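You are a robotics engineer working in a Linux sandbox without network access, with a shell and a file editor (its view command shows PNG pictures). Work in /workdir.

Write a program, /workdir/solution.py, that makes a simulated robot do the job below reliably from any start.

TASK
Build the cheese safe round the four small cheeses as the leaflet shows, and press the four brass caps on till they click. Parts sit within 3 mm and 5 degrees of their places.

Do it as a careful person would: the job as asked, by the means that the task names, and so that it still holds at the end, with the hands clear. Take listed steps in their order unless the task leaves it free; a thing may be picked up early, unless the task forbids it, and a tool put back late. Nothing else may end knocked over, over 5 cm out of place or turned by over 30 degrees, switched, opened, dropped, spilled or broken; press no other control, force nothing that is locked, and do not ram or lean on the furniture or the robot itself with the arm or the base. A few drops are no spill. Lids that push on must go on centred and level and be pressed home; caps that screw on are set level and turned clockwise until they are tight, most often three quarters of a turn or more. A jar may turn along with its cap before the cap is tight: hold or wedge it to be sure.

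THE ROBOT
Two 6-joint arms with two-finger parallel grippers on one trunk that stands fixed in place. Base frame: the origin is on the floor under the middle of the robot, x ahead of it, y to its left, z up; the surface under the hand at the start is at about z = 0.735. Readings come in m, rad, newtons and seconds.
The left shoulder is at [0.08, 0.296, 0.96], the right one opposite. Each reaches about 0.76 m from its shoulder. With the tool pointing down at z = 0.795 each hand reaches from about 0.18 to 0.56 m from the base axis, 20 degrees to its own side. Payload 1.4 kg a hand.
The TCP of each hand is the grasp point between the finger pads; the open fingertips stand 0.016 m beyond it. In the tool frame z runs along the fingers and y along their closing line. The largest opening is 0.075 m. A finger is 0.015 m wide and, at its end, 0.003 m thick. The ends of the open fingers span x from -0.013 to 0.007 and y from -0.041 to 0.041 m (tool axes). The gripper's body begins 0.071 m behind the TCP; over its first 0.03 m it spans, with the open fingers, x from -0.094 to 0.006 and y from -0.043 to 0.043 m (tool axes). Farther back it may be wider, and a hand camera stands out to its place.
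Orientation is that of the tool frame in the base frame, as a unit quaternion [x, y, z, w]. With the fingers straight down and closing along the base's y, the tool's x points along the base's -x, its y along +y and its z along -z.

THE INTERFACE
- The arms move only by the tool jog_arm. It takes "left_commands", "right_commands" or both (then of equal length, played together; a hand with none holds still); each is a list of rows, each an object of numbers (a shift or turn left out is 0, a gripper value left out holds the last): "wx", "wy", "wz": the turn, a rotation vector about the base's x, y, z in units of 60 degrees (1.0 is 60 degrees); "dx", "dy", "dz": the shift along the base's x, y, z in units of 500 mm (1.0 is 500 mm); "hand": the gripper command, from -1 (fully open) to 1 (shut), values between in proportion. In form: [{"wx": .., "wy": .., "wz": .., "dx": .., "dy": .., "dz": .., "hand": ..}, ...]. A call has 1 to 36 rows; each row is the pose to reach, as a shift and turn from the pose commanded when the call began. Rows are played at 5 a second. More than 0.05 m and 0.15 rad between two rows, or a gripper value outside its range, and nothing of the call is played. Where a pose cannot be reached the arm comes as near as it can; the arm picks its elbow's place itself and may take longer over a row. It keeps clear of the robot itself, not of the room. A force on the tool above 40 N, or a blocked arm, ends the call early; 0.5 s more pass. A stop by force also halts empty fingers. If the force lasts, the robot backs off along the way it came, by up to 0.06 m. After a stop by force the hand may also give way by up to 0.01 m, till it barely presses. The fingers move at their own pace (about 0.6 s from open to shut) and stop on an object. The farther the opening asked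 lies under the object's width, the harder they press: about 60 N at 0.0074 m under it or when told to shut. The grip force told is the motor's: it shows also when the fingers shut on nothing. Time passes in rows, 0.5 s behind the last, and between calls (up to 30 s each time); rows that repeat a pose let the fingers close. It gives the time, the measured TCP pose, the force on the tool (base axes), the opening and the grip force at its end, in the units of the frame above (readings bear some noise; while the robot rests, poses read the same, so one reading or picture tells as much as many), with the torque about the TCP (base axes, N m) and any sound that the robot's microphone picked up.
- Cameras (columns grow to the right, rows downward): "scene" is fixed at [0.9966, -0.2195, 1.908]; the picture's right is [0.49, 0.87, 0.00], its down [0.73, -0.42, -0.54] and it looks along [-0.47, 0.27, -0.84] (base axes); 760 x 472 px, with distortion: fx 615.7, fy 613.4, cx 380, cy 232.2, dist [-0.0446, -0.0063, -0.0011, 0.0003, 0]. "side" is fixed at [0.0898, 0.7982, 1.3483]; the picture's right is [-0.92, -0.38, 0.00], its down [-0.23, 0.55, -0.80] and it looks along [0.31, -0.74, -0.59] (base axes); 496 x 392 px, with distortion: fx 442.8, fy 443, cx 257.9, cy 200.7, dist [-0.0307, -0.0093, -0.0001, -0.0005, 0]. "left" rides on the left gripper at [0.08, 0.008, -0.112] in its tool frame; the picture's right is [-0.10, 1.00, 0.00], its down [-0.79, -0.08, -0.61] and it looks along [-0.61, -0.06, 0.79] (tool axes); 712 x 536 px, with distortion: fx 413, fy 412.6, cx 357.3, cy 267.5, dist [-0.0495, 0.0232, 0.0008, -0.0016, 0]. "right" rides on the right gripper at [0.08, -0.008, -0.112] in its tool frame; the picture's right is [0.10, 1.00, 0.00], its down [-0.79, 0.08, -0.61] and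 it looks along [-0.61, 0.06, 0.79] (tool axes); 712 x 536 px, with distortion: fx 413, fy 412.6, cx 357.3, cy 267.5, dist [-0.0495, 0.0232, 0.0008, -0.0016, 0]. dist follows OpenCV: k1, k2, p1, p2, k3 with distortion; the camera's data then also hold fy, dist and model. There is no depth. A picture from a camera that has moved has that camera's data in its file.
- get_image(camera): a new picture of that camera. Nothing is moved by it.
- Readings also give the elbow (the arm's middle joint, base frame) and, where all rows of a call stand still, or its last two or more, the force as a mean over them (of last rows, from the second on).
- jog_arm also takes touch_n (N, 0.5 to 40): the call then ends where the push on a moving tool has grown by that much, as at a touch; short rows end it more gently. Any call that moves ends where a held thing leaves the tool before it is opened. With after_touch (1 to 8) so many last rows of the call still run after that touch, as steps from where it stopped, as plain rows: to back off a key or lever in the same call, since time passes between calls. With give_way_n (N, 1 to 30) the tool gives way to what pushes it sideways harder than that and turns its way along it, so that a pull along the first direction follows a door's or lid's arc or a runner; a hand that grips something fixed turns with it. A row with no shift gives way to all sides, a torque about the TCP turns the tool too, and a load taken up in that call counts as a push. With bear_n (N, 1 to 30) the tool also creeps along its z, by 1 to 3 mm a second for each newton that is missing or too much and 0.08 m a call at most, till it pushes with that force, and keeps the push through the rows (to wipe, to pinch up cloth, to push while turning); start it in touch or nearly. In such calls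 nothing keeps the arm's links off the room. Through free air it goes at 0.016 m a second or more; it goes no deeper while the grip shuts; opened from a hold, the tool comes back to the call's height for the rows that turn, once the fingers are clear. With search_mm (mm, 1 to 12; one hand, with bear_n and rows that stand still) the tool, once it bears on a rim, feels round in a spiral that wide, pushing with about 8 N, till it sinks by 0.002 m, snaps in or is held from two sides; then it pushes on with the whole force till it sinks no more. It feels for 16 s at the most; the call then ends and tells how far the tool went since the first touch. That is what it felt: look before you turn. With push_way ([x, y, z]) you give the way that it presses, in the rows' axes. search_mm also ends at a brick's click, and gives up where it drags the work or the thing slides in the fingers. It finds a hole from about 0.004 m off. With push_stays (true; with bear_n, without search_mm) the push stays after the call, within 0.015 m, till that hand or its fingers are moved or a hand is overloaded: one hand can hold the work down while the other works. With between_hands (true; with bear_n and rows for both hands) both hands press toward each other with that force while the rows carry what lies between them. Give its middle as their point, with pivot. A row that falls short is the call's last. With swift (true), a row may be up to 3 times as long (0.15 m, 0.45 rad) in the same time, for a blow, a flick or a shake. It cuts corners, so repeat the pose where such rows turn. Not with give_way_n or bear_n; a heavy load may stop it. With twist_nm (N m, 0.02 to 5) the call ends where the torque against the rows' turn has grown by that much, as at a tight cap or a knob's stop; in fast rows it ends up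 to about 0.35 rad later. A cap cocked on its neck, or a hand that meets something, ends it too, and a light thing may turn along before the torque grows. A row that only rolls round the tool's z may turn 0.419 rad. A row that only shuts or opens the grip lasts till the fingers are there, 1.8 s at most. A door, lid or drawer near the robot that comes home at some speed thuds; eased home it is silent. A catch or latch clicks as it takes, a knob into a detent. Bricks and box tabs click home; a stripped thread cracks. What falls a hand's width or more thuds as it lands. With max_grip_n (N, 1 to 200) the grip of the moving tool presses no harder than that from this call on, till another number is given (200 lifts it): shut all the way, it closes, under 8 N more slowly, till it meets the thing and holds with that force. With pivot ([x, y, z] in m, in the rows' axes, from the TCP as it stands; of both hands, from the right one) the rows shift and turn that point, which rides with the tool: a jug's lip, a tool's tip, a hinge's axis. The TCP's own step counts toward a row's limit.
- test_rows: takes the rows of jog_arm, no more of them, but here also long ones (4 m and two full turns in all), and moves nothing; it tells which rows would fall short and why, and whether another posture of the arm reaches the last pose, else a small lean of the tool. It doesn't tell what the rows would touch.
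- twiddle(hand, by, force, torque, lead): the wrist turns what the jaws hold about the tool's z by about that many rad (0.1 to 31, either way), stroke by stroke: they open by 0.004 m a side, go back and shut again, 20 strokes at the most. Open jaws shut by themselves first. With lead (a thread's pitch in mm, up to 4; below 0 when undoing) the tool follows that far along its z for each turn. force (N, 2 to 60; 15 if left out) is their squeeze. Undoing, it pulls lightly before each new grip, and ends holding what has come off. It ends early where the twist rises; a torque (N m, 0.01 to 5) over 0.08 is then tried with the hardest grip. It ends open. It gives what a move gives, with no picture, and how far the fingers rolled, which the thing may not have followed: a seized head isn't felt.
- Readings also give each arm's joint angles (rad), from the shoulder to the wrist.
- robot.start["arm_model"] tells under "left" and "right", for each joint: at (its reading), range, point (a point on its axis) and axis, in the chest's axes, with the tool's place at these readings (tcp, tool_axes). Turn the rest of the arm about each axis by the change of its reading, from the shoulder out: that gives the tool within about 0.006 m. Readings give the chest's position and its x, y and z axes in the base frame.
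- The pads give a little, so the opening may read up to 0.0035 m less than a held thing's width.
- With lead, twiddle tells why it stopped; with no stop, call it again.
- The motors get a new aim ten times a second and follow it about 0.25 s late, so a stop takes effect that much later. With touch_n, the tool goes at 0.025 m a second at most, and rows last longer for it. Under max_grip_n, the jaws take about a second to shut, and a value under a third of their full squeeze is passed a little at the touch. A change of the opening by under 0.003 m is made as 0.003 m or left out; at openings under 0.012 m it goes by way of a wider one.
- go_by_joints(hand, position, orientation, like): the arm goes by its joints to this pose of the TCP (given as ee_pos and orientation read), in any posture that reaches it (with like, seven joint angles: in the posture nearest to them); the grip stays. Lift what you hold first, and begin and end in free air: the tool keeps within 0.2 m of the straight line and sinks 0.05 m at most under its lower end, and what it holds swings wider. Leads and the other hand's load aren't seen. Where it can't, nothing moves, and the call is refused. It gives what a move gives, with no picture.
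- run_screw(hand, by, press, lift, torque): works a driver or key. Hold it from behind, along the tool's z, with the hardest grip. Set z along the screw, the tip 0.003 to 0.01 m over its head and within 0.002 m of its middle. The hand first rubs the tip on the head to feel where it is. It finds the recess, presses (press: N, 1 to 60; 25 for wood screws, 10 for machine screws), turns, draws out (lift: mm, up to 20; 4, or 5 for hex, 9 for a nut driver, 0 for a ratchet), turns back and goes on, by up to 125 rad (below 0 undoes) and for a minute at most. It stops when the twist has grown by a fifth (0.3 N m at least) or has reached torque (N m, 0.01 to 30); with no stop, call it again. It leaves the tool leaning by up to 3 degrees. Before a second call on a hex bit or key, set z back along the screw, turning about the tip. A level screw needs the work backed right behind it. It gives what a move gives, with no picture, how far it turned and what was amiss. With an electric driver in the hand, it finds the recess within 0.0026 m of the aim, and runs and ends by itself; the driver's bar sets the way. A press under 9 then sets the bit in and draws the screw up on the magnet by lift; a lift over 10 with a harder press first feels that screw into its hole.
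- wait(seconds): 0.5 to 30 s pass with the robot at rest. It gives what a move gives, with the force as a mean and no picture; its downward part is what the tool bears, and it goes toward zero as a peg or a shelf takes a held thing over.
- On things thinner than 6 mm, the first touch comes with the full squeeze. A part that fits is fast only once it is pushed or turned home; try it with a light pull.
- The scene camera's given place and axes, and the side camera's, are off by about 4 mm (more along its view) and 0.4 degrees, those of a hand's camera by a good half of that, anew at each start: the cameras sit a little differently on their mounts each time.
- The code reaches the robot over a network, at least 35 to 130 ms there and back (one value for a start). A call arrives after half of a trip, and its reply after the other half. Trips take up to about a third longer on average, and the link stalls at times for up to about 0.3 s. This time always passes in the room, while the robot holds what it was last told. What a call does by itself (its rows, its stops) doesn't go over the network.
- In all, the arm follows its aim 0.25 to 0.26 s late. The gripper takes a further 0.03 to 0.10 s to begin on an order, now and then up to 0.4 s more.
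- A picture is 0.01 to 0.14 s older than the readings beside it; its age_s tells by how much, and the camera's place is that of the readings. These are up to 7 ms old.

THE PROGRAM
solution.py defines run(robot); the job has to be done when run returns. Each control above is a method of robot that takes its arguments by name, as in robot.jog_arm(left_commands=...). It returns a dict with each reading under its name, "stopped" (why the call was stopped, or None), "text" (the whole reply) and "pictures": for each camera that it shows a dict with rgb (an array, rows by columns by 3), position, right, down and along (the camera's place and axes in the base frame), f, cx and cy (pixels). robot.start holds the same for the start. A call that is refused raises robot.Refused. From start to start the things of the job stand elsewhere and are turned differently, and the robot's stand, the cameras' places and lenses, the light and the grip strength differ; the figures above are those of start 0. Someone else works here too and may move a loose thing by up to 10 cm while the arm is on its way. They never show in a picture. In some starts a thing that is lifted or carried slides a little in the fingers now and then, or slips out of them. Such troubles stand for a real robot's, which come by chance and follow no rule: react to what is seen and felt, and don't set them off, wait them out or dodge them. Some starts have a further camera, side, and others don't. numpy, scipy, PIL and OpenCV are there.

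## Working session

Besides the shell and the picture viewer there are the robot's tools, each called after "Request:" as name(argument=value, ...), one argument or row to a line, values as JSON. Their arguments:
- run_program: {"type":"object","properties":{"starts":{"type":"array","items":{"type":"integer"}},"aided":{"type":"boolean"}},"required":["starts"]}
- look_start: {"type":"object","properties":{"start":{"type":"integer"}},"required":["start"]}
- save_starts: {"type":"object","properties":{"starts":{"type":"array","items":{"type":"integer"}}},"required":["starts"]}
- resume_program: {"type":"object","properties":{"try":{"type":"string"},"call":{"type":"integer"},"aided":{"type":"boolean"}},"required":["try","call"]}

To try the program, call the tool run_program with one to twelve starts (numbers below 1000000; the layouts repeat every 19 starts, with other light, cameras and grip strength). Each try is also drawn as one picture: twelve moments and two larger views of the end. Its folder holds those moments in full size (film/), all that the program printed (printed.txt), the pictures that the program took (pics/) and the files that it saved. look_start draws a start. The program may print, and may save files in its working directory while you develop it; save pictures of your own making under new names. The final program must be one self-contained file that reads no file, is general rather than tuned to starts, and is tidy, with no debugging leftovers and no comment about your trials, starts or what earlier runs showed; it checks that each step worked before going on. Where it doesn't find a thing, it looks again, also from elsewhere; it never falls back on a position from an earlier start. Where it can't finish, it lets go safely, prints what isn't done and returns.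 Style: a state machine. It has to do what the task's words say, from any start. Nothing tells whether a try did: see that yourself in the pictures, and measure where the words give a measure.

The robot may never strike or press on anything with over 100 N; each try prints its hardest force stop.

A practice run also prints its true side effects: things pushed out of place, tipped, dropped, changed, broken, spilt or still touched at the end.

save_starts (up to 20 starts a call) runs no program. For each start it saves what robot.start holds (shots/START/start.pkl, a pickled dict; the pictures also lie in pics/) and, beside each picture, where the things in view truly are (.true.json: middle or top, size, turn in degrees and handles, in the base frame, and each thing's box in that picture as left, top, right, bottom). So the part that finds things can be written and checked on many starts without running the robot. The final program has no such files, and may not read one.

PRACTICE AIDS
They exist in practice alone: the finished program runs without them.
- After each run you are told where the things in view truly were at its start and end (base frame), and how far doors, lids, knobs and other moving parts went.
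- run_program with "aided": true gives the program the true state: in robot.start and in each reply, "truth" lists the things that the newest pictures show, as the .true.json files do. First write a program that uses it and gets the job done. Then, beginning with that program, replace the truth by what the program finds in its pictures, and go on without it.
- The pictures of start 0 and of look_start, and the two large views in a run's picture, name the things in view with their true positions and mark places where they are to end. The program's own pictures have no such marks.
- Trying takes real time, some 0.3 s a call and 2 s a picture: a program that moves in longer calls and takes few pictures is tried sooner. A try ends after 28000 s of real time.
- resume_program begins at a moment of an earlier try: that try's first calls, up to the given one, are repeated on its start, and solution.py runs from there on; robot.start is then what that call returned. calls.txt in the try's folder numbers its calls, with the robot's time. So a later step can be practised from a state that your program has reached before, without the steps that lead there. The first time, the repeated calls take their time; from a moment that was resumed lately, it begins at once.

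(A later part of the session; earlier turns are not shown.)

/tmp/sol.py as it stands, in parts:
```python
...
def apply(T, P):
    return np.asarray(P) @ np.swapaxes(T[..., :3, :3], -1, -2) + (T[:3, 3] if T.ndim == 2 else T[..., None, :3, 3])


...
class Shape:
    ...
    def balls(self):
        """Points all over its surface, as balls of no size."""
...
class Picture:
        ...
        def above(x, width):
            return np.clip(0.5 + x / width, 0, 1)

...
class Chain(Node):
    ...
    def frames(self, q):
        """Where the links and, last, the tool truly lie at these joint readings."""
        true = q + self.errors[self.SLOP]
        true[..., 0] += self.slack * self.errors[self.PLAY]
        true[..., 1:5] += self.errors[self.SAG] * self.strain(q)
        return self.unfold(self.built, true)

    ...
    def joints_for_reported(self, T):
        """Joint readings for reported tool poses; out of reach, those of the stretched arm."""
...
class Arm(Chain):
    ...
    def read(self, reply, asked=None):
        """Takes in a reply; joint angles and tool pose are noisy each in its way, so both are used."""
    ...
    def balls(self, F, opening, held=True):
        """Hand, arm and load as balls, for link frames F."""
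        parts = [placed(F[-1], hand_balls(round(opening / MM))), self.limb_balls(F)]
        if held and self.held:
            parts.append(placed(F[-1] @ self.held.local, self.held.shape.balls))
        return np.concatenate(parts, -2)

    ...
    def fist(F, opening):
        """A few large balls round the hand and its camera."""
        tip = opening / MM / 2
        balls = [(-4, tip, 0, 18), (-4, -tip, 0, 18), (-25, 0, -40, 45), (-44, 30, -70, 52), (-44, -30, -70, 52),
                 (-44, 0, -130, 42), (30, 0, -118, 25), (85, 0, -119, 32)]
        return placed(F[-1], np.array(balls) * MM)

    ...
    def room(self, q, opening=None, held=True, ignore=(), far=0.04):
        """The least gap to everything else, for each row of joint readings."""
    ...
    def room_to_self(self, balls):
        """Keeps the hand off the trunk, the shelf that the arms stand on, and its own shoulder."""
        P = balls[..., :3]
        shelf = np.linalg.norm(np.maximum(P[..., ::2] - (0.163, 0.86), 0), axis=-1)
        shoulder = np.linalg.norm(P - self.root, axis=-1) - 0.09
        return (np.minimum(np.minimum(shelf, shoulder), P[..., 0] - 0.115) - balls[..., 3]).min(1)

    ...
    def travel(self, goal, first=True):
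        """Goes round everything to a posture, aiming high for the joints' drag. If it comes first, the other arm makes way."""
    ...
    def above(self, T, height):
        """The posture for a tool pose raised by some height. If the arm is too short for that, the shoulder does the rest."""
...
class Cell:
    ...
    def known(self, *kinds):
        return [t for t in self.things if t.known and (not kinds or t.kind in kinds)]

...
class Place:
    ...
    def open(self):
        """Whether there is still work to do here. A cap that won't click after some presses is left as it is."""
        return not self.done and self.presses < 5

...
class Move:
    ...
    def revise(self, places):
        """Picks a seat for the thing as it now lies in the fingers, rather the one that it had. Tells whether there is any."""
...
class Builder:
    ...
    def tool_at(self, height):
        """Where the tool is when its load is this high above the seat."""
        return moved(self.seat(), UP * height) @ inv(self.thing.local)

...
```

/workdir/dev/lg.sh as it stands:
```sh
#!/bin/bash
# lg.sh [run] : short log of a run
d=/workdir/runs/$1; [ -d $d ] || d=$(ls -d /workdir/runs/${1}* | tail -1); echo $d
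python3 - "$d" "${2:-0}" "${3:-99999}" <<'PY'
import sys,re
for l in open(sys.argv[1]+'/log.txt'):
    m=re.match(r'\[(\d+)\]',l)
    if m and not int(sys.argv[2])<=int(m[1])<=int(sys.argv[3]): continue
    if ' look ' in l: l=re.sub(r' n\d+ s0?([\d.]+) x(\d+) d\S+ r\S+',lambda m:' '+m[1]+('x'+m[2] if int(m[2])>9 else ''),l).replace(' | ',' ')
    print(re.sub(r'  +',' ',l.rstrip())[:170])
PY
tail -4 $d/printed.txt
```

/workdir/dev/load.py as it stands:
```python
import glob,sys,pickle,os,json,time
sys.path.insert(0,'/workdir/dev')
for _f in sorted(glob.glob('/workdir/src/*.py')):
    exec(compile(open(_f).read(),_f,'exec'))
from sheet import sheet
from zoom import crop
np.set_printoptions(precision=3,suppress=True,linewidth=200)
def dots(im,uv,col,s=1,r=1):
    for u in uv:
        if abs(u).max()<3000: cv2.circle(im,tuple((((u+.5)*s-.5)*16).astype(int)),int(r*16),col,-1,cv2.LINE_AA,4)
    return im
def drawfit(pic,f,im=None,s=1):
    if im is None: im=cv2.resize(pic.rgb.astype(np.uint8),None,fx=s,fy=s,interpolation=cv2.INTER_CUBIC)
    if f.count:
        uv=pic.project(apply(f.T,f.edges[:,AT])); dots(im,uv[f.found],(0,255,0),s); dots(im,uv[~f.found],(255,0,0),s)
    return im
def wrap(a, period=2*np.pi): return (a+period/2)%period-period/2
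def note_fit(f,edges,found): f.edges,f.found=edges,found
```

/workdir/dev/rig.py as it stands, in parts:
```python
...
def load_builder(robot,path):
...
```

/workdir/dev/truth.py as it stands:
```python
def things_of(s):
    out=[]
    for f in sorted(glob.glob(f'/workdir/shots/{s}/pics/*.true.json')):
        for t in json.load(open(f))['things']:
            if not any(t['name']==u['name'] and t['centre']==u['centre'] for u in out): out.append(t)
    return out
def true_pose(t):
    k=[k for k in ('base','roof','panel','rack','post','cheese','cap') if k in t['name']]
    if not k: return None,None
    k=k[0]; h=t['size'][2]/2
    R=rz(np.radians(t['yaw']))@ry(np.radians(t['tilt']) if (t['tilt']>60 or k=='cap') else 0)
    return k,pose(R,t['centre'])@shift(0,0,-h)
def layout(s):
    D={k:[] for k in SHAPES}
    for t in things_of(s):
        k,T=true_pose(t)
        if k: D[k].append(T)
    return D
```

Request:
run_program(
  starts=[135,136,140,141,142,143,145,147,150],
  aided=true,
)

```text
start 135: the program ran to its end; ended at 1291 s after 714 calls; force stops 0; side effects: none; picture: runs/050_start135/film.png
truly, at the start (base frame, m): marble base middle [0.481, 0.113, 0.749], turned -84.0 degrees; grooved post middle [0.578, 0.414, 0.815], turned -90.0 degrees; grooved post middle [0.579, 0.362, 0.815], turned -90.0 degrees; grooved post middle [0.579, 0.31, 0.815], turned -90.0 degrees; grooved post middle [0.579, 0.258, 0.815], turned -90.0 degrees; slatted rack middle [0.583, -0.072, 0.759], turned -86.0 degrees; small round cheese middle [0.629, 0.196, 0.748], turned 81.0 degrees; small round cheese middle [0.29, 0.213, 0.752], turned 36.0 degrees; small round cheese middle [0.33, 0.062, 0.756], turned 50.0 degrees; small round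 cheese middle [0.326, -0.088, 0.748], turned -2.0 degrees; mesh panel middle [0.353, 0.338, 0.794], turned -90.0 degrees; mesh panel middle [0.403, 0.338, 0.794], turned -90.0 degrees; mesh panel middle [0.453, 0.338, 0.794], turned -90.0 degrees; mesh panel middle [0.503, 0.338, 0.794], turned -90.0 degrees; green roof middle [0.398, -0.249, 0.759], turned -16.0 degrees; brass acorn cap middle [0.28, -0.028, 0.744], turned -12.0 degrees
truly, at the end (base frame, m): marble base middle [0.481, 0.113, 0.749], turned -84.0 degrees; grooved post middle [0.542, 0.191, 0.821], turned -173.0 degrees; grooved post middle [0.403, 0.175, 0.821], turned -84.0 degrees; grooved post middle [0.418, 0.037, 0.821], turned -174.0 degrees; grooved post middle [0.558, 0.052, 0.821], turned -85.0 degrees; slatted rack middle [0.481, 0.113, 0.781], turned -85.0 degrees; small round cheese middle [0.453, 0.082, 0.78], turned -59.0 degrees; small round cheese middle [0.449, 0.14, 0.78], turned 89.0 degrees; small round cheese middle [0.514, 0.085, 0.78], turned 73.0 degrees; small round cheese middle [0.508, 0.147, 0.78], turned 76.0 degrees; mesh panel middle [0.488, 0.044, 0.817], turned -174.0 degrees; mesh panel middle [0.411, 0.106, 0.817], turned -84.0 degrees; mesh panel middle [0.55, 0.122, 0.817], turned 97.0 degrees; mesh panel middle [0.473, 0.183, 0.817], turned -174.0 degrees; green roof middle [0.481, 0.114, 0.897], turned 6.0 degrees; brass acorn cap middle [0.542, 0.191, 0.897], turned 156.0 degrees
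T 473 the panel rests on a post
The cheese safe is built.
714 calls 114 s cpu

start 136: the program ran to its end; ended at 1311 s after 729 calls; force stops 0; side effects: none; picture: runs/050_start136/film.png
truly, at the start (base frame, m): marble base middle [0.482, 0.047, 0.749], turned -90.0 degrees; grooved post middle [0.613, 0.35, 0.815], turned -93.0 degrees; grooved post middle [0.611, 0.298, 0.815], turned -93.0 degrees; grooved post middle [0.608, 0.246, 0.815], turned -93.0 degrees; grooved post middle [0.606, 0.194, 0.815], turned -93.0 degrees; slatted rack middle [0.571, -0.136, 0.759], turned -90.0 degrees; small round cheese middle [0.353, 0.105, 0.756], turned -151.0 degrees; small round cheese middle [0.44, 0.175, 0.748], turned -174.0 degrees; small round cheese middle [0.305, 0.174, 0.756], turned 83.0 degrees; small round cheese middle [0.33, -0.058, 0.756], turned 120.0 degrees; mesh panel middle [0.333, 0.287, 0.794], turned -90.0 degrees; mesh panel middle [0.383, 0.287, 0.794], turned -90.0 degrees; mesh panel middle [0.433, 0.287, 0.794], turned -90.0 degrees; mesh panel middle [0.483, 0.287, 0.794], turned -90.0 degrees; green roof middle [0.408, -0.308, 0.759], turned 89.0 degrees; brass acorn cap middle [0.36, -0.129, 0.744], turned 23.0 degrees
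truly, at the end (base frame, m): marble base middle [0.482, 0.047, 0.749], turned -90.0 degrees; grooved post middle [0.412, -0.023, 0.821], turned -89.0 degrees; grooved post middle [0.552, -0.023, 0.821], turned -91.0 degrees; grooved post middle [0.552, 0.117, 0.821], turned -180.0 degrees; grooved post middle [0.412, 0.117, 0.821], turned -90.0 degrees; slatted rack middle [0.482, 0.047, 0.781], turned -1.0 degrees; small round cheese middle [0.452, 0.078, 0.78], turned 179.0 degrees; small round cheese middle [0.451, 0.016, 0.78], turned 139.0 degrees; small round cheese middle [0.512, 0.017, 0.78], turned 168.0 degrees; mesh panel middle [0.552, 0.047, 0.817], turned -90.0 degrees; mesh panel middle [0.412, 0.047, 0.817], turned -90.0 degrees; mesh panel middle [0.481, -0.023, 0.817], turned 0.0 degrees; green roof middle [0.482, 0.046, 0.897], turned 90.0 degrees; brass acorn cap middle [0.412, -0.023, 0.897], turned -165.0 degrees; brass acorn cap middle [0.552, 0.117, 0.897], turned 92.0 degrees; brass acorn cap middle [0.552, -0.022, 0.898], turned 162.0 degrees
T 335 the panel did not go down
The cheese safe is built.
729 calls 124 s cpu

start 140: the program ran to its end; ended at 1460 s after 807 calls; force stops 1, the hardest at 40 N; side effects: none; picture: runs/050_start140/film.png
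truly, at the start (base frame, m): marble base middle [0.484, 0.112, 0.749], turned -88.0 degrees; grooved post middle [0.611, 0.403, 0.815], turned -97.0 degrees; grooved post middle [0.604, 0.352, 0.815], turned -97.0 degrees; grooved post middle [0.598, 0.3, 0.815], turned -97.0 degrees; grooved post middle [0.591, 0.249, 0.815], turned -97.0 degrees; slatted rack middle [0.591, -0.087, 0.759], turned 176.0 degrees; small round cheese middle [0.286, 0.198, 0.748], turned -15.0 degrees; small round cheese middle [0.342, 0.092, 0.756], turned -21.0 degrees; small round cheese middle [0.342, 0.022, 0.756], turned 49.0 degrees; small round cheese middle [0.414, -0.049, 0.748], turned -64.0 degrees; mesh panel middle [0.34, 0.336, 0.794], turned -91.0 degrees; mesh panel middle [0.39, 0.335, 0.794], turned -91.0 degrees; mesh panel middle [0.44, 0.334, 0.794], turned -91.0 degrees; mesh panel middle [0.49, 0.334, 0.794], turned -91.0 degrees; green roof middle [0.4, -0.229, 0.759], turned -85.0 degrees; brass acorn cap middle [0.752, -0.213, 0.744], turned -3.0 degrees
truly, at the end (base frame, m): marble base middle [0.484, 0.112, 0.749], turned -88.0 degrees; grooved post middle [0.551, 0.185, 0.821], turned -88.0 degrees; grooved post middle [0.411, 0.18, 0.821], turned -88.0 degrees; grooved post middle [0.416, 0.04, 0.821], turned -88.0 degrees; grooved post middle [0.556, 0.045, 0.821], turned -88.0 degrees; slatted rack middle [0.484, 0.113, 0.781], turned -178.0 degrees; small round cheese middle [0.453, 0.141, 0.78], turned 64.0 degrees; small round cheese middle [0.516, 0.085, 0.78], turned 59.0 degrees; small round cheese middle [0.512, 0.144, 0.78], turned 55.0 degrees; small round cheese middle [0.455, 0.082, 0.78], turned -79.0 degrees; mesh panel middle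 [0.554, 0.116, 0.817], turned -88.0 degrees; mesh panel middle [0.481, 0.182, 0.817], turned -178.0 degrees; mesh panel middle [0.414, 0.11, 0.817], turned 92.0 degrees; mesh panel middle [0.485, 0.042, 0.817], turned -178.0 degrees; green roof middle [0.484, 0.113, 0.898], turned -88.0 degrees; brass acorn cap middle [0.411, 0.18, 0.897], turned -116.0 degrees
T 473 stopped in row 7 (right hand): the held thing left the tool;
T 677 stopped in row 32 (right hand): the force on the tool passed
T 703 the cap did not go down
T 719 the cap did not go down
T 738 the cap did not go down
The cheese safe is built.
807 calls 134 s cpu

start 141: the program ran to its end; ended at 1489 s after 808 calls; force stops 0; side effects: none; picture: runs/050_start141/film.png
truly, at the start (base frame, m): marble base middle [0.497, 0.056, 0.749], turned 94.0 degrees; grooved post middle [0.568, 0.346, 0.815], turned -91.0 degrees; grooved post middle [0.567, 0.294, 0.815], turned -91.0 degrees; grooved post middle [0.565, 0.242, 0.815], turned -91.0 degrees; grooved post middle [0.564, 0.19, 0.815], turned -91.0 degrees; slatted rack middle [0.592, -0.167, 0.759], turned -100.0 degrees; small round cheese middle [0.343, 0.164, 0.756], turned -96.0 degrees; small round cheese middle [0.335, 0.094, 0.756], turned -26.0 degrees; small round cheese middle [0.363, 0.021, 0.753], turned -117.0 degrees; small round cheese middle [0.303, -0.076, 0.753], turned 149.0 degrees; mesh panel middle [0.314, 0.289, 0.794], turned -89.0 degrees; mesh panel middle [0.364, 0.29, 0.794], turned -89.0 degrees; mesh panel middle [0.414, 0.291, 0.794], turned -89.0 degrees; mesh panel middle [0.464, 0.292, 0.794], turned -89.0 degrees; green roof middle [0.399, -0.273, 0.759], turned -10.0 degrees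; brass acorn cap middle [0.663, -0.016, 0.744], turned 51.0 degrees
truly, at the end (base frame, m): marble base middle [0.497, 0.056, 0.749], turned 94.0 degrees; grooved post middle [0.561, 0.131, 0.821], turned -86.0 degrees; grooved post middle [0.431, -0.018, 0.821], turned -86.0 degrees; grooved post middle [0.422, 0.122, 0.821], turned -86.0 degrees; grooved post middle [0.571, -0.009, 0.821], turned -86.0 degrees; slatted rack middle [0.497, 0.057, 0.781], turned -87.0 degrees; small round cheese middle [0.525, 0.088, 0.78], turned -153.0 degrees; small round cheese middle [0.528, 0.028, 0.78], turned -28.0 degrees; small round cheese middle [0.469, 0.024, 0.78], turned -86.0 degrees; small round cheese middle [0.465, 0.085, 0.78], turned 179.0 degrees; mesh panel middle [0.566, 0.06, 0.817], turned -86.0 degrees; mesh panel middle [0.492, 0.126, 0.817], turned 4.0 degrees; mesh panel middle [0.427, 0.052, 0.817], turned -86.0 degrees; mesh panel middle [0.501, -0.014, 0.817], turned 4.0 degrees; green roof middle [0.497, 0.056, 0.898], turned 4.0 degrees; brass acorn cap middle [0.431, -0.018, 0.897], turned -134.0 degrees
T 428 the panel sits askew
T 495 the panel rests on a post
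T 511 the panel rests on a post
The cheese safe is built.
808 calls 147 s cpu

start 142: the program ran to its end; ended at 1404 s after 759 calls; force stops 0; side effects: none; picture: runs/050_start142/film.png
truly, at the start (base frame, m): marble base middle [0.487, 0.122, 0.749], turned -89.0 degrees; grooved post middle [0.575, 0.415, 0.815], turned -90.0 degrees; grooved post middle [0.575, 0.363, 0.815], turned -90.0 degrees; grooved post middle [0.575, 0.311, 0.815], turned -90.0 degrees; grooved post middle [0.575, 0.259, 0.815], turned -90.0 degrees; slatted rack middle [0.589, -0.059, 0.759], turned -106.0 degrees; small round cheese middle [0.319, 0.192, 0.756], turned -87.0 degrees; small round cheese middle [0.344, 0.124, 0.756], turned 120.0 degrees; small round cheese middle [0.326, 0.053, 0.756], turned 53.0 degrees; small round cheese middle [0.315, -0.02, 0.756], turned 108.0 degrees; mesh panel middle [0.353, 0.319, 0.794], turned -90.0 degrees; mesh panel middle [0.403, 0.32, 0.794], turned -90.0 degrees; mesh panel middle [0.453, 0.32, 0.794], turned -90.0 degrees; mesh panel middle [0.503, 0.32, 0.794], turned -90.0 degrees; green roof middle [0.407, -0.167, 0.759], turned -2.0 degrees; brass acorn cap middle [0.481, -0.023, 0.744], turned 19.0 degrees
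truly, at the end (base frame, m): marble base middle [0.487, 0.122, 0.749], turned -89.0 degrees; grooved post middle [0.556, 0.193, 0.821], turned -89.0 degrees; grooved post middle [0.416, 0.191, 0.821], turned -90.0 degrees; grooved post middle [0.418, 0.051, 0.821], turned -89.0 degrees; grooved post middle [0.558, 0.053, 0.821], turned -89.0 degrees; slatted rack middle [0.487, 0.122, 0.781], turned -89.0 degrees; small round cheese middle [0.517, 0.155, 0.78], turned 58.0 degrees; small round cheese middle [0.458, 0.092, 0.78], turned 110.0 degrees; small round cheese middle [0.518, 0.092, 0.78], turned -159.0 degrees; mesh panel middle [0.558, 0.122, 0.817], turned -90.0 degrees; mesh panel middle [0.488, 0.052, 0.817], turned 0.0 degrees; mesh panel middle [0.417, 0.122, 0.817], turned -89.0 degrees; mesh panel middle [0.486, 0.191, 0.817], turned -179.0 degrees; green roof middle [0.487, 0.123, 0.897], turned 1.0 degrees; brass acorn cap middle [0.558, 0.053, 0.897], turned -117.0 degrees; brass acorn cap middle [0.556, 0.192, 0.897], turned 90.0 degrees
T 142 stopped in row 6 (left hand): the held thing left the tool; 
T 430 the panel rests on a post
The cheese safe is built.
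759 calls 127 s cpu

start 143: the program ran to its end; ended at 1434 s after 770 calls; force stops 0; side effects: none; picture: runs/050_start143/film.png
truly, at the start (base frame, m): marble base middle [0.432, 0.037, 0.749], turned -95.0 degrees; grooved post middle [0.527, 0.359, 0.815], turned -88.0 degrees; grooved post middle [0.528, 0.307, 0.815], turned -88.0 degrees; grooved post middle [0.53, 0.255, 0.815], turned -88.0 degrees; grooved post middle [0.532, 0.203, 0.815], turned -88.0 degrees; slatted rack middle [0.513, -0.167, 0.759], turned -95.0 degrees; small round cheese middle [0.351, 0.173, 0.748], turned -6.0 degrees; small round cheese middle [0.28, 0.082, 0.756], turned -20.0 degrees; small round cheese middle [0.28, 0.012, 0.756], turned 50.0 degrees; small round cheese middle [0.28, -0.058, 0.756], turned 120.0 degrees; mesh panel middle [0.283, 0.287, 0.794], turned -90.0 degrees; mesh panel middle [0.333, 0.287, 0.794], turned -90.0 degrees; mesh panel middle [0.383, 0.287, 0.794], turned -90.0 degrees; mesh panel middle [0.433, 0.287, 0.794], turned -90.0 degrees; green roof middle [0.35, -0.19, 0.759], turned -90.0 degrees; brass acorn cap middle [0.228, -0.127, 0.744], turned -156.0 degrees
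truly, at the end (base frame, m): marble base middle [0.432, 0.037, 0.749], turned -95.0 degrees; grooved post middle [0.495, -0.04, 0.821], turned -95.0 degrees; grooved post middle [0.508, 0.1, 0.821], turned -95.0 degrees; grooved post middle [0.356, -0.027, 0.821], turned -95.0 degrees; grooved post middle [0.368, 0.113, 0.821], turned -95.0 degrees; slatted rack middle [0.432, 0.037, 0.781], turned 86.0 degrees; small round cheese middle [0.401, 0.008, 0.78], turned -85.0 degrees; small round cheese middle [0.464, 0.065, 0.78], turned 125.0 degrees; small round cheese middle [0.404, 0.069, 0.78], turned 91.0 degrees; small round cheese middle [0.461, 0.006, 0.78], turned -33.0 degrees; mesh panel middle [0.501, 0.03, 0.817], turned -95.0 degrees; mesh panel middle [0.437, 0.106, 0.817], turned 175.0 degrees; mesh panel middle [0.362, 0.042, 0.817], turned -95.0 degrees; mesh panel middle [0.425, -0.033, 0.817], turned -5.0 degrees; green roof middle [0.432, 0.036, 0.898], turned -95.0 degrees; brass acorn cap middle [0.495, -0.039, 0.897], turned -140.0 degrees
T 40 the rack did not go down
T 499 lost sight of the cap
T 517 the cap did not go down
T 538 the cap did not go down
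The cheese safe is built.
770 calls 138 s cpu

start 145: the program ran to its end; ended at 1392 s after 721 calls; force stops 0; side effects: none; picture: runs/050_start145/film.png
truly, at the start (base frame, m): marble base middle [0.436, 0.056, 0.749], turned -89.0 degrees; grooved post middle [0.547, 0.356, 0.815], turned -91.0 degrees; grooved post middle [0.545, 0.304, 0.815], turned -91.0 degrees; grooved post middle [0.544, 0.252, 0.815], turned -91.0 degrees; grooved post middle [0.543, 0.2, 0.815], turned -91.0 degrees; slatted rack middle [0.539, -0.139, 0.759], turned -173.0 degrees; small round cheese middle [0.265, 0.16, 0.756], turned 165.0 degrees; small round cheese middle [0.417, -0.105, 0.748], turned 165.0 degrees; small round cheese middle [0.243, -0.126, 0.748], turned -82.0 degrees; small round cheese middle [0.28, -0.058, 0.756], turned 120.0 degrees; mesh panel middle [0.278, 0.279, 0.794], turned -86.0 degrees; mesh panel middle [0.328, 0.282, 0.794], turned -86.0 degrees; mesh panel middle [0.378, 0.286, 0.794], turned -86.0 degrees; mesh panel middle [0.428, 0.289, 0.794], turned -86.0 degrees; green roof middle [0.321, -0.26, 0.759], turned 173.0 degrees; brass acorn cap middle [0.33, -0.12, 0.744], turned 76.0 degrees
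truly, at the end (base frame, m): marble base middle [0.436, 0.056, 0.749], turned -89.0 degrees; grooved post middle [0.508, -0.012, 0.821], turned -88.0 degrees; grooved post middle [0.505, 0.128, 0.821], turned -88.0 degrees; grooved post middle [0.368, -0.015, 0.821], turned -178.0 degrees; grooved post middle [0.364, 0.125, 0.821], turned -89.0 degrees; slatted rack middle [0.437, 0.057, 0.781], turned -179.0 degrees; small round cheese middle [0.467, 0.028, 0.78], turned -160.0 degrees; small round cheese middle [0.406, 0.086, 0.78], turned -101.0 degrees; small round cheese middle [0.466, 0.088, 0.78], turned 23.0 degrees; small round cheese middle [0.407, 0.027, 0.78], turned 4.0 degrees; mesh panel middle [0.366, 0.054, 0.817], turned -88.0 degrees; mesh panel middle [0.434, 0.126, 0.817], turned 1.0 degrees; mesh panel middle [0.506, 0.058, 0.817], turned -89.0 degrees; mesh panel middle [0.438, -0.014, 0.817], turned 1.0 degrees; green roof middle [0.435, 0.057, 0.897], turned -178.0 degrees; brass acorn cap middle [0.364, 0.125, 0.897], turned -162.0 degrees
The cheese safe is built.
721 calls 146 s cpu

start 147: the program ran to its end; ended at 1364 s after 734 calls; force stops 0; side effects: none; picture: runs/050_start147/film.png
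truly, at the start (base frame, m): marble base middle [0.42, 0.149, 0.749], turned -93.0 degrees; grooved post middle [0.534, 0.454, 0.815], turned -80.0 degrees; grooved post middle [0.544, 0.403, 0.815], turned -80.0 degrees; grooved post middle [0.553, 0.351, 0.815], turned -80.0 degrees; grooved post middle [0.563, 0.3, 0.815], turned -80.0 degrees; slatted rack middle [0.583, -0.197, 0.759], turned -8.0 degrees; small round cheese middle [0.268, 0.259, 0.756], turned -87.0 degrees; small round cheese middle [0.277, -0.035, 0.748], turned 162.0 degrees; small round cheese middle [0.516, -0.029, 0.748], turned 136.0 degrees; small round cheese middle [0.274, 0.094, 0.756], turned 136.0 degrees; mesh panel middle [0.289, 0.386, 0.794], turned -90.0 degrees; mesh panel middle [0.339, 0.386, 0.794], turned -90.0 degrees; mesh panel middle [0.389, 0.387, 0.794], turned -90.0 degrees; mesh panel middle [0.439, 0.387, 0.794], turned -90.0 degrees; green roof middle [0.329, -0.183, 0.759], turned -95.0 degrees; brass acorn cap middle [0.572, 0.243, 0.744], turned 69.0 degrees
truly, at the end (base frame, m): marble base middle [0.42, 0.149, 0.749], turned -93.0 degrees; grooved post middle [0.346, 0.083, 0.821], turned 86.0 degrees; grooved post middle [0.486, 0.075, 0.821], turned 177.0 degrees; grooved post middle [0.494, 0.215, 0.821], turned 87.0 degrees; grooved post middle [0.354, 0.223, 0.821], turned -93.0 degrees; slatted rack middle [0.42, 0.149, 0.781], turned -4.0 degrees; small round cheese middle [0.452, 0.176, 0.78], turned -1.0 degrees; small round cheese middle [0.448, 0.116, 0.78], turned 159.0 degrees; small round cheese middle [0.392, 0.181, 0.78], turned 162.0 degrees; mesh panel middle [0.49, 0.145, 0.817], turned -93.0 degrees; mesh panel middle [0.415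, 0.079, 0.817], turned 177.0 degrees; mesh panel middle [0.424, 0.219, 0.817], turned 177.0 degrees; mesh panel middle [0.35, 0.153, 0.817], turned 87.0 degrees; green roof middle [0.42, 0.148, 0.897], turned -93.0 degrees; brass acorn cap middle [0.346, 0.083, 0.897], turned 169.0 degrees; brass acorn cap middle [0.354, 0.223, 0.897], turned -138.0 degrees
The cheese safe is built.
734 calls 135 s cpu

start 150: the program ran to its end; ended at 1345 s after 730 calls; force stops 0; side effects: none; picture: runs/050_start150/film.png
truly, at the start (base frame, m): marble base middle [0.439, 0.068, 0.749], turned -91.0 degrees; grooved post middle [0.551, 0.363, 0.815], turned -91.0 degrees; grooved post middle [0.55, 0.311, 0.815], turned -91.0 degrees; grooved post middle [0.549, 0.259, 0.815], turned -91.0 degrees; grooved post middle [0.548, 0.207, 0.815], turned -91.0 degrees; slatted rack middle [0.504, -0.108, 0.759], turned -84.0 degrees; small round cheese middle [0.606, 0.111, 0.748], turned 159.0 degrees; small round cheese middle [0.235, 0.133, 0.752], turned -168.0 degrees; small round cheese middle [0.398, -0.124, 0.748], turned 144.0 degrees; small round cheese middle [0.259, -0.083, 0.756], turned 117.0 degrees; mesh panel middle [0.274, 0.291, 0.794], turned -94.0 degrees; mesh panel middle [0.324, 0.288, 0.794], turned -94.0 degrees; mesh panel middle [0.374, 0.284, 0.794], turned -94.0 degrees; mesh panel middle [0.424, 0.281, 0.794], turned -94.0 degrees; green roof middle [0.332, -0.291, 0.759], turned 171.0 degrees; brass acorn cap middle [0.6, -0.105, 0.744], turned 157.0 degrees
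truly, at the end (base frame, m): marble base middle [0.439, 0.068, 0.749], turned -91.0 degrees; grooved post middle [0.508, -0.003, 0.821], turned -91.0 degrees; grooved post middle [0.51, 0.137, 0.821], turned -91.0 degrees; grooved post middle [0.367, -0.001, 0.821], turned 89.0 degrees; grooved post middle [0.369, 0.139, 0.821], turned -91.0 degrees; slatted rack middle [0.439, 0.067, 0.781], turned 90.0 degrees; small round cheese middle [0.409, 0.039, 0.78], turned -151.0 degrees; small round cheese middle [0.41, 0.099, 0.78], turned 13.0 degrees; small round cheese middle [0.471, 0.098, 0.78], turned 9.0 degrees; small round cheese middle [0.47, 0.037, 0.78], turned 163.0 degrees; mesh panel middle [0.509, 0.066, 0.817], turned -91.0 degrees; mesh panel middle [0.368, 0.068, 0.817], turned 89.0 degrees; mesh panel middle [0.439, 0.138, 0.817], turned -1.0 degrees; mesh panel middle [0.437, -0.003, 0.817], turned -1.0 degrees; green roof middle [0.439, 0.068, 0.897], turned -91.0 degrees; brass acorn cap middle [0.508, -0.003, 0.897], turned -77.0 degrees
T 173 the cheese did not go down
T 489 stopped in row 5 (right hand): the held thing left the tool;
The cheese safe is built.
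730 calls 106 s cpu
```

```bash
cd /workdir; for r in runs/050_*; do echo $r $(grep "HEARD" $r/log.txt | awk '{$1="";$2="";print}' | sort | uniq -c | tr '\n' ' '); done; dev/lg.sh 050_start140 655 760 | grep -v "doubt" | cut -c1-150 | head -140
```

```text
runs/050_start135 4 snap
runs/050_start136 1 pop 4 snap
runs/050_start140 4 snap
runs/050_start141 4 snap
runs/050_start142 4 snap
runs/050_start143 4 snap
runs/050_start145 4 snap
runs/050_start147 4 snap
runs/050_start150 4 snap
/workdir/runs/050_start140
[655] look left 0.2s base0 .86 roof0 .91 cap1 1.00
[657] grasp miss [-0.81 0.52 -1.22] opening 16.3
[658] clinch 10 [-0.32 0.23 -1.12] [ 0.9 -0.1 12.14]
[659] HEARD snap
[659] clinch 16 [-0.61 0.03 -2.16] [-0.97 0.74 15.32]
[662] == choose
[662] move cap right 3.7 [0.63 0.01 0.74] Station tilt 45 45 [ 0.45 -0.26 0.74] [-7.81 0. 2.64] 0.001
[662] == reach
[665] look right 0.4s base0 .62x25 base0 .74 base0 .86x11
[665] again cap [0.64 0.02 0.74]
[665] found cap [0.63 0.02 0.74] 1.22
[665] reach True True 13.7 179.8
[665] == survey
[665] == choose
[665] move cap right 7.3 [0.64 0.03 0.74] Place tilt 48 40 [0.55 0.05 0.88] [-7.22 -0. 15.89] 0.005
[665] == reach
[668] look right 0.1s base0 .88
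[668] again cap [0.63 0.02 0.74]
[668] found cap [0.63 0.02 0.74] 1.18
[668] reach True True 1.2 1.8
[668] == grasp
[670] look right 0.3s base0 .79 base0 .78 base0 .77 cap2 .81
[674] grasp miss [ 1.49 -1.71 1.16] opening 16.7
[676] look right 0.1s base0 .81x11 cap2 1.00
[676] in hand [-0.62 0.14 1.95 -0.51 3.41 -0.69]
[676] == reconsider
[676] reconsider Place [0.55 0.05 0.88] 6 0.005
[676] == carry
[677] TROUBLE stopped in row 32 (right hand): the force on the tool passed its limit at 40 N (the readings are from after the stop); the commanded pos
[677] == recover
[680] == reconsider
[680] reconsider Place [0.55 0.05 0.88] 6 0.005
[680] == carry
[682] look right 0.3s roof0 .34 roof0 .36x12 roof0 .76 cap2 .96
[682] offset [-10.28 21.59 2.91 8.09 3.1 0.34]
[685] look left 0.2s roof0 .94 cap2 .36 cap2 .46 cap2 .51 cap2 .46x14 cap2 .74
[685] offset [-10.75 -2.5 18.39 0.31 8.99 1.74]
[686] look right 0.2s roof0 .50x13 roof0 .72 roof0 .73 cap2 1.00x22
[686] offset [-3.34 -1.55 20.54 2.02 6.09 0.84]
[686] == lower
[691] look left 0.2s roof0 .94 !cap2 .41 !cap2 .30 !cap2 .62 !cap2 .41 !cap2 .49
[691] offset [ 3.45 -8.68 27.1 -3.11 -0.65 -0.1 ]
[692] look right 0.2s roof0 .89 base0 1.00 cap2 1.00
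[692] offset [ 3.07 -9.71 27.08 -2.98 -0.46 -0.42]
[692] miss [ 2.44 -8.39 -0.01] 16.1
[697] look left 0.2s roof0 .95 !cap2 .33 !cap2 .42 !cap2 .37 !cap2 .50 !cap2 .45
[697] offset [ 1.35 -0.17 19.53 -0.59 -0.84 0.11]
[698] look right 0.1s roof0 .84 base0 1.00 cap2 1.00
[698] offset [ 0.48 -0.89 19.74 -0.72 -0.62 -0.15]
[698] miss [ 0.12 -0.1 -0.01] 8.7
[699] nod [ 2.14 -1. 7.55] [-3.29 -1.68 2.39]
[699] == press_home
[700] press [ 3.34 -2.59 16.02 -1.22 -1.65 0.3 ] [-4.84 -1.28 -0.28]
[702] look left 0.2s roof0 .89 !cap2 .39 !cap2 .51 !cap2 .37 !cap2 .39 !cap2 .46
[702] offset [ 2.43 0.12 22.04 -0.18 -1.02 0.27]
[703] look right 0.2s roof0 .85 base0 1.00 cap2 1.00
[703] offset [ 2.9 0.81 21.73 -0.22 -0.59 0.14]
[703] TROUBLE the cap did not go down
[703] == recover
[705] == reconsider
[705] reconsider Place [0.55 0.05 0.88] 6 0.005
[705] == carry
[707] look right 0.1s roof0 .92 base0 .84 cap2 .74
[707] offset [ 2.96 1.84 44. -0.21 -2.42 -0.21]
[710] look left 0.2s roof0 .96 !cap2 .41 !cap2 .46 !cap2 .27 !cap2 .46 !cap2 .51
[710] offset [-0.13 -1.05 26.24 0.09 -0.37 -0.01]
[711] look right 0.2s roof0 .90 base0 .87 cap2 .81
[711] offset [-0.43 -0.48 25.71 0.52 -0.52 -0.26]
[711] == lower
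[713] look left 0.2s roof0 .97 !cap2 .43 !cap2 .51 !cap2 .42 !cap2 .37 !cap2 .60
[713] offset [ 0.31 -0.08 18.84 -0.62 -0.63 0.17]
[714] look right 0.2s roof0 .92 base0 .75 cap2 .81
[714] offset [-0.65 -0.51 19.26 -0.44 -0.72 -0.06]
[714] miss [-1. 0.24 -0.01] 8.3
[715] nod [ 0.7 -1.58 6.72] [-3.19 -1.16 3.13]
[715] == press_home
[716] press [ 2.08 -5.3 14.55 -1.86 -1.46 -0.02] [-4.61 -1.48 0.14]
[718] look left 0.2s roof0 .87 cap2 .57 cap2 .55 cap2 .45 cap2 .42 cap2 .69
[718] offset [-5.27 -2.04 17.34 -0.12 10.47 -0.73]
[719] look right 0.2s roof0 .88 base0 .87 cap2 .95
[719] offset [-0.72 -1.32 18.91 0.98 2.52 -0.43]
[719] TROUBLE the cap did not go down
[719] == recover
[721] == reconsider
[721] reconsider Place [0.55 0.05 0.88] 6 0.005
[721] == carry
[723] look right 0.2s roof0 .97 base0 1.00 cap2 .85
[723] offset [ 4. 1.32 41.42 -0.02 -7.37 1.09]
[726] look left 0.2s roof0 .94 !cap2 .44 !cap2 .44 !cap2 .65 !cap2 .65 !cap2 .48
[726] offset [-2.43 -3.31 27.29 -0.15 -0.38 -0.32]
[727] look right 0.1s roof0 .92x11 cap2 .82
[727] offset [-2.6 -1.92 26.38 0.12 -1. 0.02]
[727] == lower
[732] look left 0.1s roof0 .93 cap2 .62
[732] offset [ 1.13 -1.05 15.84 -1.03 -0.42 -0.27]
[733] look right 0.1s roof0 .73 roof0 .89 cap2 .84
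[733] offset [ 0.67 -1.59 16.85 -1.17 -0.76 -0.79]
[733] miss [ 0.4 -1.06 -0.01] 5.8
[734] nod [ 2.74 -3.58 4.45] [-4.9 -1.95 0.72]
[734] == press_home
[735] press [ 3.2 -1.13 15.94 -1.17 -1.47 0.25] [-2.57 -1.38 0.31]
[737] look left 0.2s roof0 .82 cap2 .52 cap2 .61 cap2 .42 cap2 .49 cap2 .53
[737] offset [ 1.52 2.12 19.32 0.37 -0.74 0.4 ]
[738] look right 0.1s roof0 .91 cap2 .89
[738] offset [-0.16 1.75 18.92 0.59 -0.84 0.54]
[738] TROUBLE the cap did not go down
[738] == recover
[740] == reconsider
[740] reconsider Station [ 0.34 -0.3 0.73] 460 0.001
[740] == set_down
[742] look right 0.0s cap2 1.00
[747] look right 0.0s
[747] found cap [ 0.32 -0.31 0.74] 1.43
[747] == survey
[749] look right 0.0s
[749] again cap [ 0.32 -0.31 0.74]
[749] found cap [ 0.32 -0.31 0.74] 1.33
[749] == survey
[749] == choose
[749] move cap right 2.1 [ 0.31 -0.32 0.74] Place tilt 35 55 [0.55 0.05 0.88] [-7.52 0. 14.16] 0.005
[749] == reach
[752] reach True True 0.0 0.0
[752] == grasp
[754] look right 0.0s cap2 .91
[756] grasp miss [-0.7 -0.06 0.79] opening 16.7
[758] look right 0.0s cap2 1.00
[758] in hand [-1.26 -0.08 0.94 -0.11 0.17 0.43]
[758] == reconsider
[758] reconsider Place [0.55 0.05 0.88] 2 0.005
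[758] == carry
[760] look right 0.2s roof0 .77 roof0 .81 roof0 .89 cap2 1.00
[760] offset [ 2.51 -4.09 42.64 -0.05 -0.2 -0.27]
T 719 the cap did not go down
T 738 the cap did not go down
The cheese safe is built.
807 calls 134 s cpu
```

```bash
cd /workdir && cat dev/show.py | head -20; python3 dev/show.py 050_start140 676 682 685 691 702 718
```

```text
import sys,glob,cv2,numpy as np
# show.py RUN n n n ... : sheet of look overlays
d=sorted(glob.glob('/workdir/runs/%s*'%sys.argv[1]),key=lambda s:(s.endswith(sys.argv[1]),s))[-1]; ims=[]
for n in sys.argv[2:]:
    im=cv2.imread('%s/l%04d.jpg'%(d,int(n))); im=cv2.resize(im,(800,602),interpolation=cv2.INTER_AREA); cv2.putText(im,n,(5,20),0,.7,(0,255,255),2); ims.append(im)
c=1 if len(ims)==1 else 2 if len(ims)<5 else 3
while len(ims)%c: ims.append(ims[0]*0)
S=np.vstack([np.hstack(ims[i:i+c]) for i in range(0,len(ims),c)]); s=min(1,1500/S.shape[1])
cv2.imwrite('/workdir/v/a.png',cv2.resize(S,None,fx=s,fy=s,interpolation=cv2.INTER_AREA))
```

View /workdir/v/a.png

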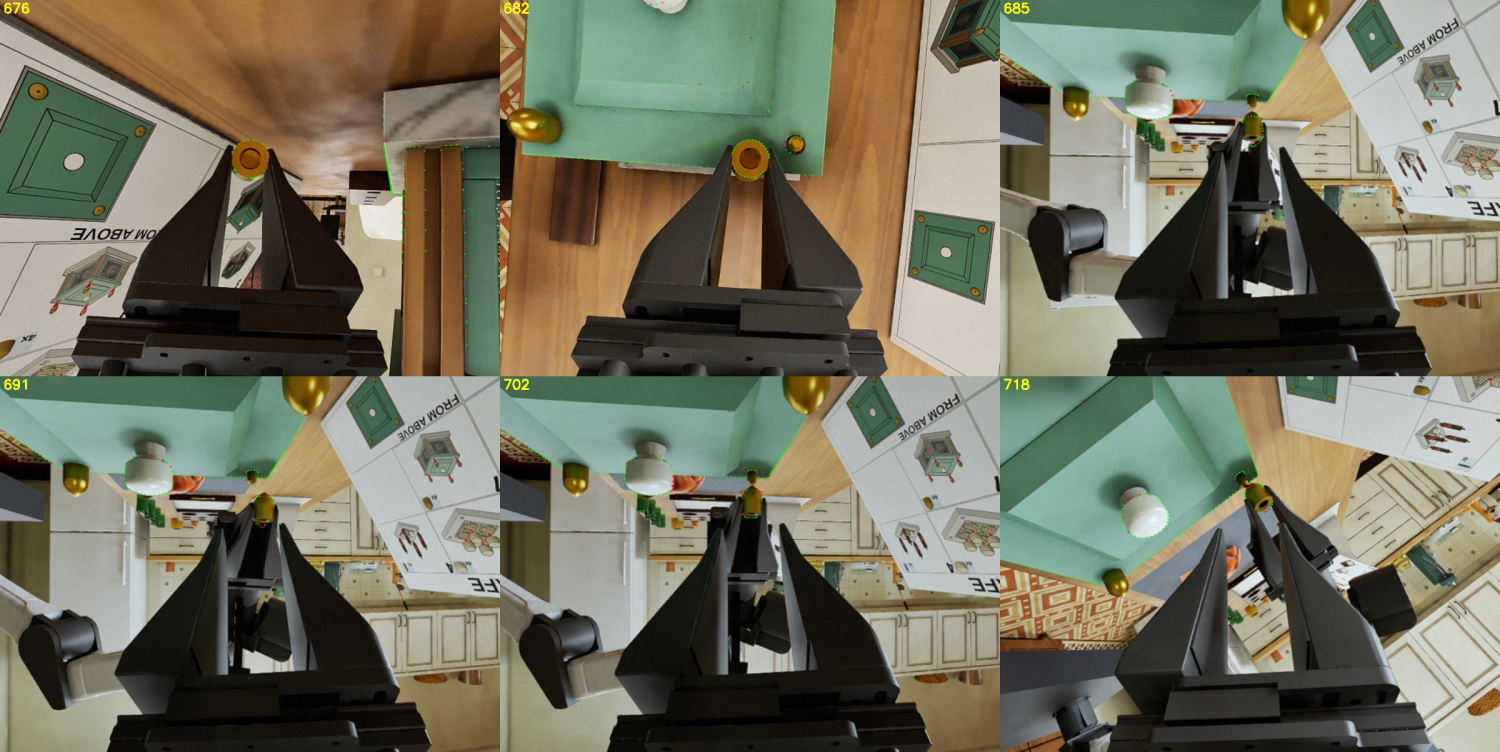

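```bash
cd /workdir && cat > /tmp/a.py <<'EOF'
exec(open('/workdir/dev/rig.py').read())
class R: start={}; Refused=Exception
for n in (676,677,680):
    b,state=load_builder(R,'050_start140/b%04d.pkl'%n); cell=b.cell; arm=cell.right
    print(n,state.__name__,'q',arm.q/DEG,'tcp',arm.T[:3,3]*1e3,'z',arm.T[:3,2],'x',arm.T[:3,0],'force',arm.force,'left',cell.left.T[:3,3])
    F=arm.frames(arm.q[None]); balls=arm.balls(F,arm.opening)[0]
    for t in cell.known():
        if t is arm.held: continue
        g=t.shape.gap(apply(inv(t.T),balls[:,:3]),1)-balls[:,3]
        if g.min()<0.03: print('   ',t.kind,round(g.min()*1e3,1),apply(inv(arm.T),balls[g.argmin(),:3])*1e3)
    print('   room',arm.room(arm.q[None]),'self',arm.room_to_self(arm.fist(F,arm.opening)), 'errs', arm.errors[arm.SLOP]/DEG)
b,state=load_builder(R,'050_start140/b0676.pkl'); cell=b.cell; arm=b.arm
print(state.__name__)
b.move.revise([b.move.place])
goal=arm.above(b.tool_at(b.move.place.entry), HOVER); print('goal',goal/DEG, arm.frames(goal)[-1][:3,3])
got=[]
arm.play=lambda aims,*a,**k: got.extend(aims)
arm.travel(goal)
Q=arm.joints_for_reported(np.array(got))
for k,(q,g) in enumerate(zip(Q,arm.room(Q))): print(k+1,q/DEG,arm.frames(q)[-1][:3,3]*1e3,round(g*1e3,1))
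EOF
python3 /tmp/a.py 2>&1 | cut -c1-210
```

```text
676 carry q [ 23.98  71.21  44.29  19.3  -26.28 -28.2 ] tcp [630.38  10.29 779.86] z [ 0.34  0.62 -0.71] x [-0.35 -0.62 -0.71] force [-0.13  0.16 -1.52] left [0.4  0.18 0.94]
    roof 15.0 [-62.5  36.  -80. ]
    post 22.1 [-62.5  36.  -80. ]
   room [0.02] self [0.37] errs [ 0.15 -0.01  0.19  0.29 -0.11  0.02]
677 recover q [ 22.16  65.4   30.73  65.79 -34.1  104.3 ] tcp [547.09  34.56 912.68] z [-0.04  0.57 -0.82] x [-0.18  0.81  0.56] force [-4.2 -1.1 -1.8] left [0.4  0.18 0.94]
    roof 8.8 [-2.17 -8.22 20.75]
    panel 22.8 [ 2.93  0.31 24.37]
    panel 22.1 [-2.17 -8.22 20.75]
    post 0.3 [-1.96  8.89 20.59]
   room [0.] self [0.32] errs [ 0. -0.  0.  0. -0.  0.]
680 carry q [ 22.15  61.89  31.52  64.69 -34.19 104.37] tcp [549.87  36.01 942.96] z [ 0.01  0.59 -0.81] x [-0.21  0.79  0.57] force [ 2.14  0.5  -0.22] left [0.29 0.46 1.06]
    post 28.2 [-2.17 -8.22 20.75]
   room [0.03] self [0.33] errs [ 0. -0.  0.  0. -0.  0.]
carry
goal [ 22.29  64.52  26.94  68.14 -35.65 114.78] [0.55 0.04 0.94]
1 [ 23.98  68.89  42.69  21.07 -26.3  -28.22] [636.77  13.39 811.36] 16.7
2 [ 23.97  68.02  41.66  22.97 -26.31 -28.22] [636.42  13.23 823.38] 19.6
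3 [ 23.96  67.31  40.32  25.02 -26.31 -28.23] [636.05  13.07 835.4 ] 22.9
4 [ 23.95  66.77  38.64  27.24 -26.32 -28.23] [635.68  12.9  847.42] 27.3
5 [ 23.95  66.45  36.53  29.67 -26.33 -28.23] [635.28  12.72 859.42] 32.5
6 [ 23.95  66.45  36.53  29.67 -26.33 -28.23] [635.28  12.72 859.42] 32.5
7 [ 23.94  66.26  36.15  29.84 -26.53 -25.79] [634.26  14.48 863.74] 32.4
8 [ 23.93  65.95  35.54  30.12 -26.86 -21.88] [632.59  17.35 870.79] 31.4
9 [ 23.91  65.55  34.74  30.49 -27.29 -16.76] [630.39  21.17 880.24] 30.1
10 [ 23.89  65.07  33.8   30.92 -27.8  -10.71] [627.76  25.77 891.77] 30.7
11 [ 23.87  64.53  32.76  31.41 -28.36  -3.99] [624.83  30.91 905.  ] 31.6
12 [ 23.85  63.97  31.66  31.92 -28.95   3.13] [621.76  36.35 919.51] 38.2
13 [ 23.82  63.4   30.53  32.43 -29.56  10.39] [618.68  41.8  934.8 ] 40.0
14 [ 23.8   62.84  29.43  32.94 -30.16  17.51] [615.74  46.99 950.29] 40.0
15 [ 23.78  62.31  28.38  33.43 -30.72  24.24] [613.05  51.68 965.3 ] 40.0
16 [ 23.76  61.83  27.45  33.86 -31.23  30.29] [610.72  55.69 979.12] 40.0
17 [ 23.74  61.43  26.66  34.23 -31.66  35.4 ] [608.83  58.89 991.  ] 40.0
18 [ 23.73  61.12  26.05  34.51 -31.99  39.32] [ 607.42   61.21 1000.2 ] 40.0
19 [ 23.72  60.93  25.67  34.68 -32.19  41.76] [ 606.56   62.59 1005.99] 40.0
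20 [ 23.72  60.93  25.67  34.68 -32.19  41.76] [ 606.56   62.59 1005.99] 40.0
21 [ 23.69  60.98  25.68  35.4  -32.26  43.32] [ 604.77   62.4  1004.69] 40.0
22 [ 23.65  61.05  25.7   36.46 -32.37  45.64] [ 602.16   62.1  1002.83] 40.0
23 [ 23.59  61.15  25.72  37.83 -32.52  48.64] [ 598.91   61.69 1000.55] 40.0
24 [ 23.52  61.27  25.74  39.47 -32.69  52.21] [595.18  61.17 997.97] 40.0
25 [ 23.44  61.4   25.77  41.33 -32.88  56.28] [591.16  60.52 995.21] 40.0
26 [ 23.35  61.54  25.8   43.38 -33.09  60.75] [587.02  59.74 992.34] 40.0
27 [ 23.26  61.7   25.83  45.57 -33.32  65.53] [582.91  58.81 989.41] 40.0
28 [ 23.16  61.86  25.86  47.87 -33.55  70.54] [578.95  57.71 986.45] 40.0
29 [ 23.06  62.02  25.9   50.22 -33.8   75.68] [575.24  56.45 983.46] 40.0
30 [ 22.95  62.19  25.93  52.6  -34.04  80.86] [571.83  55.01 980.43] 40.0
31 [ 22.85  62.36  25.97  54.95 -34.29  86.  ] [568.75  53.39 977.37] 40.0
32 [ 22.76  62.52  26.    57.24 -34.53  91.01] [565.99  51.63 974.3 ] 40.0
33 [ 22.66  62.68  26.03  59.44 -34.75  95.79] [563.54  49.74 971.23] 40.0
34 [ 22.57  62.82  26.06  61.48 -34.96 100.26] [561.37  47.79 968.23] 40.0
35 [ 22.49  62.95  26.09  63.35 -35.16 104.32] [559.46  45.85 965.38] 40.0
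36 [ 22.42  63.07  26.12  64.98 -35.33 107.9 ] [557.8   44.   962.77] 40.0
37 [ 22.36  63.17  26.14  66.36 -35.47 110.89] [556.42  42.35 960.51] 40.0
38 [ 22.32  63.24  26.15  67.42 -35.58 113.22] [555.34  41.   958.71] 40.0
39 [ 22.29  63.3   26.17  68.14 -35.65 114.78] [554.61  40.06 957.48] 40.0
40 [ 22.29  64.52  26.94  68.14 -35.65 114.78] [553.1   39.31 941.51] 28.0
```

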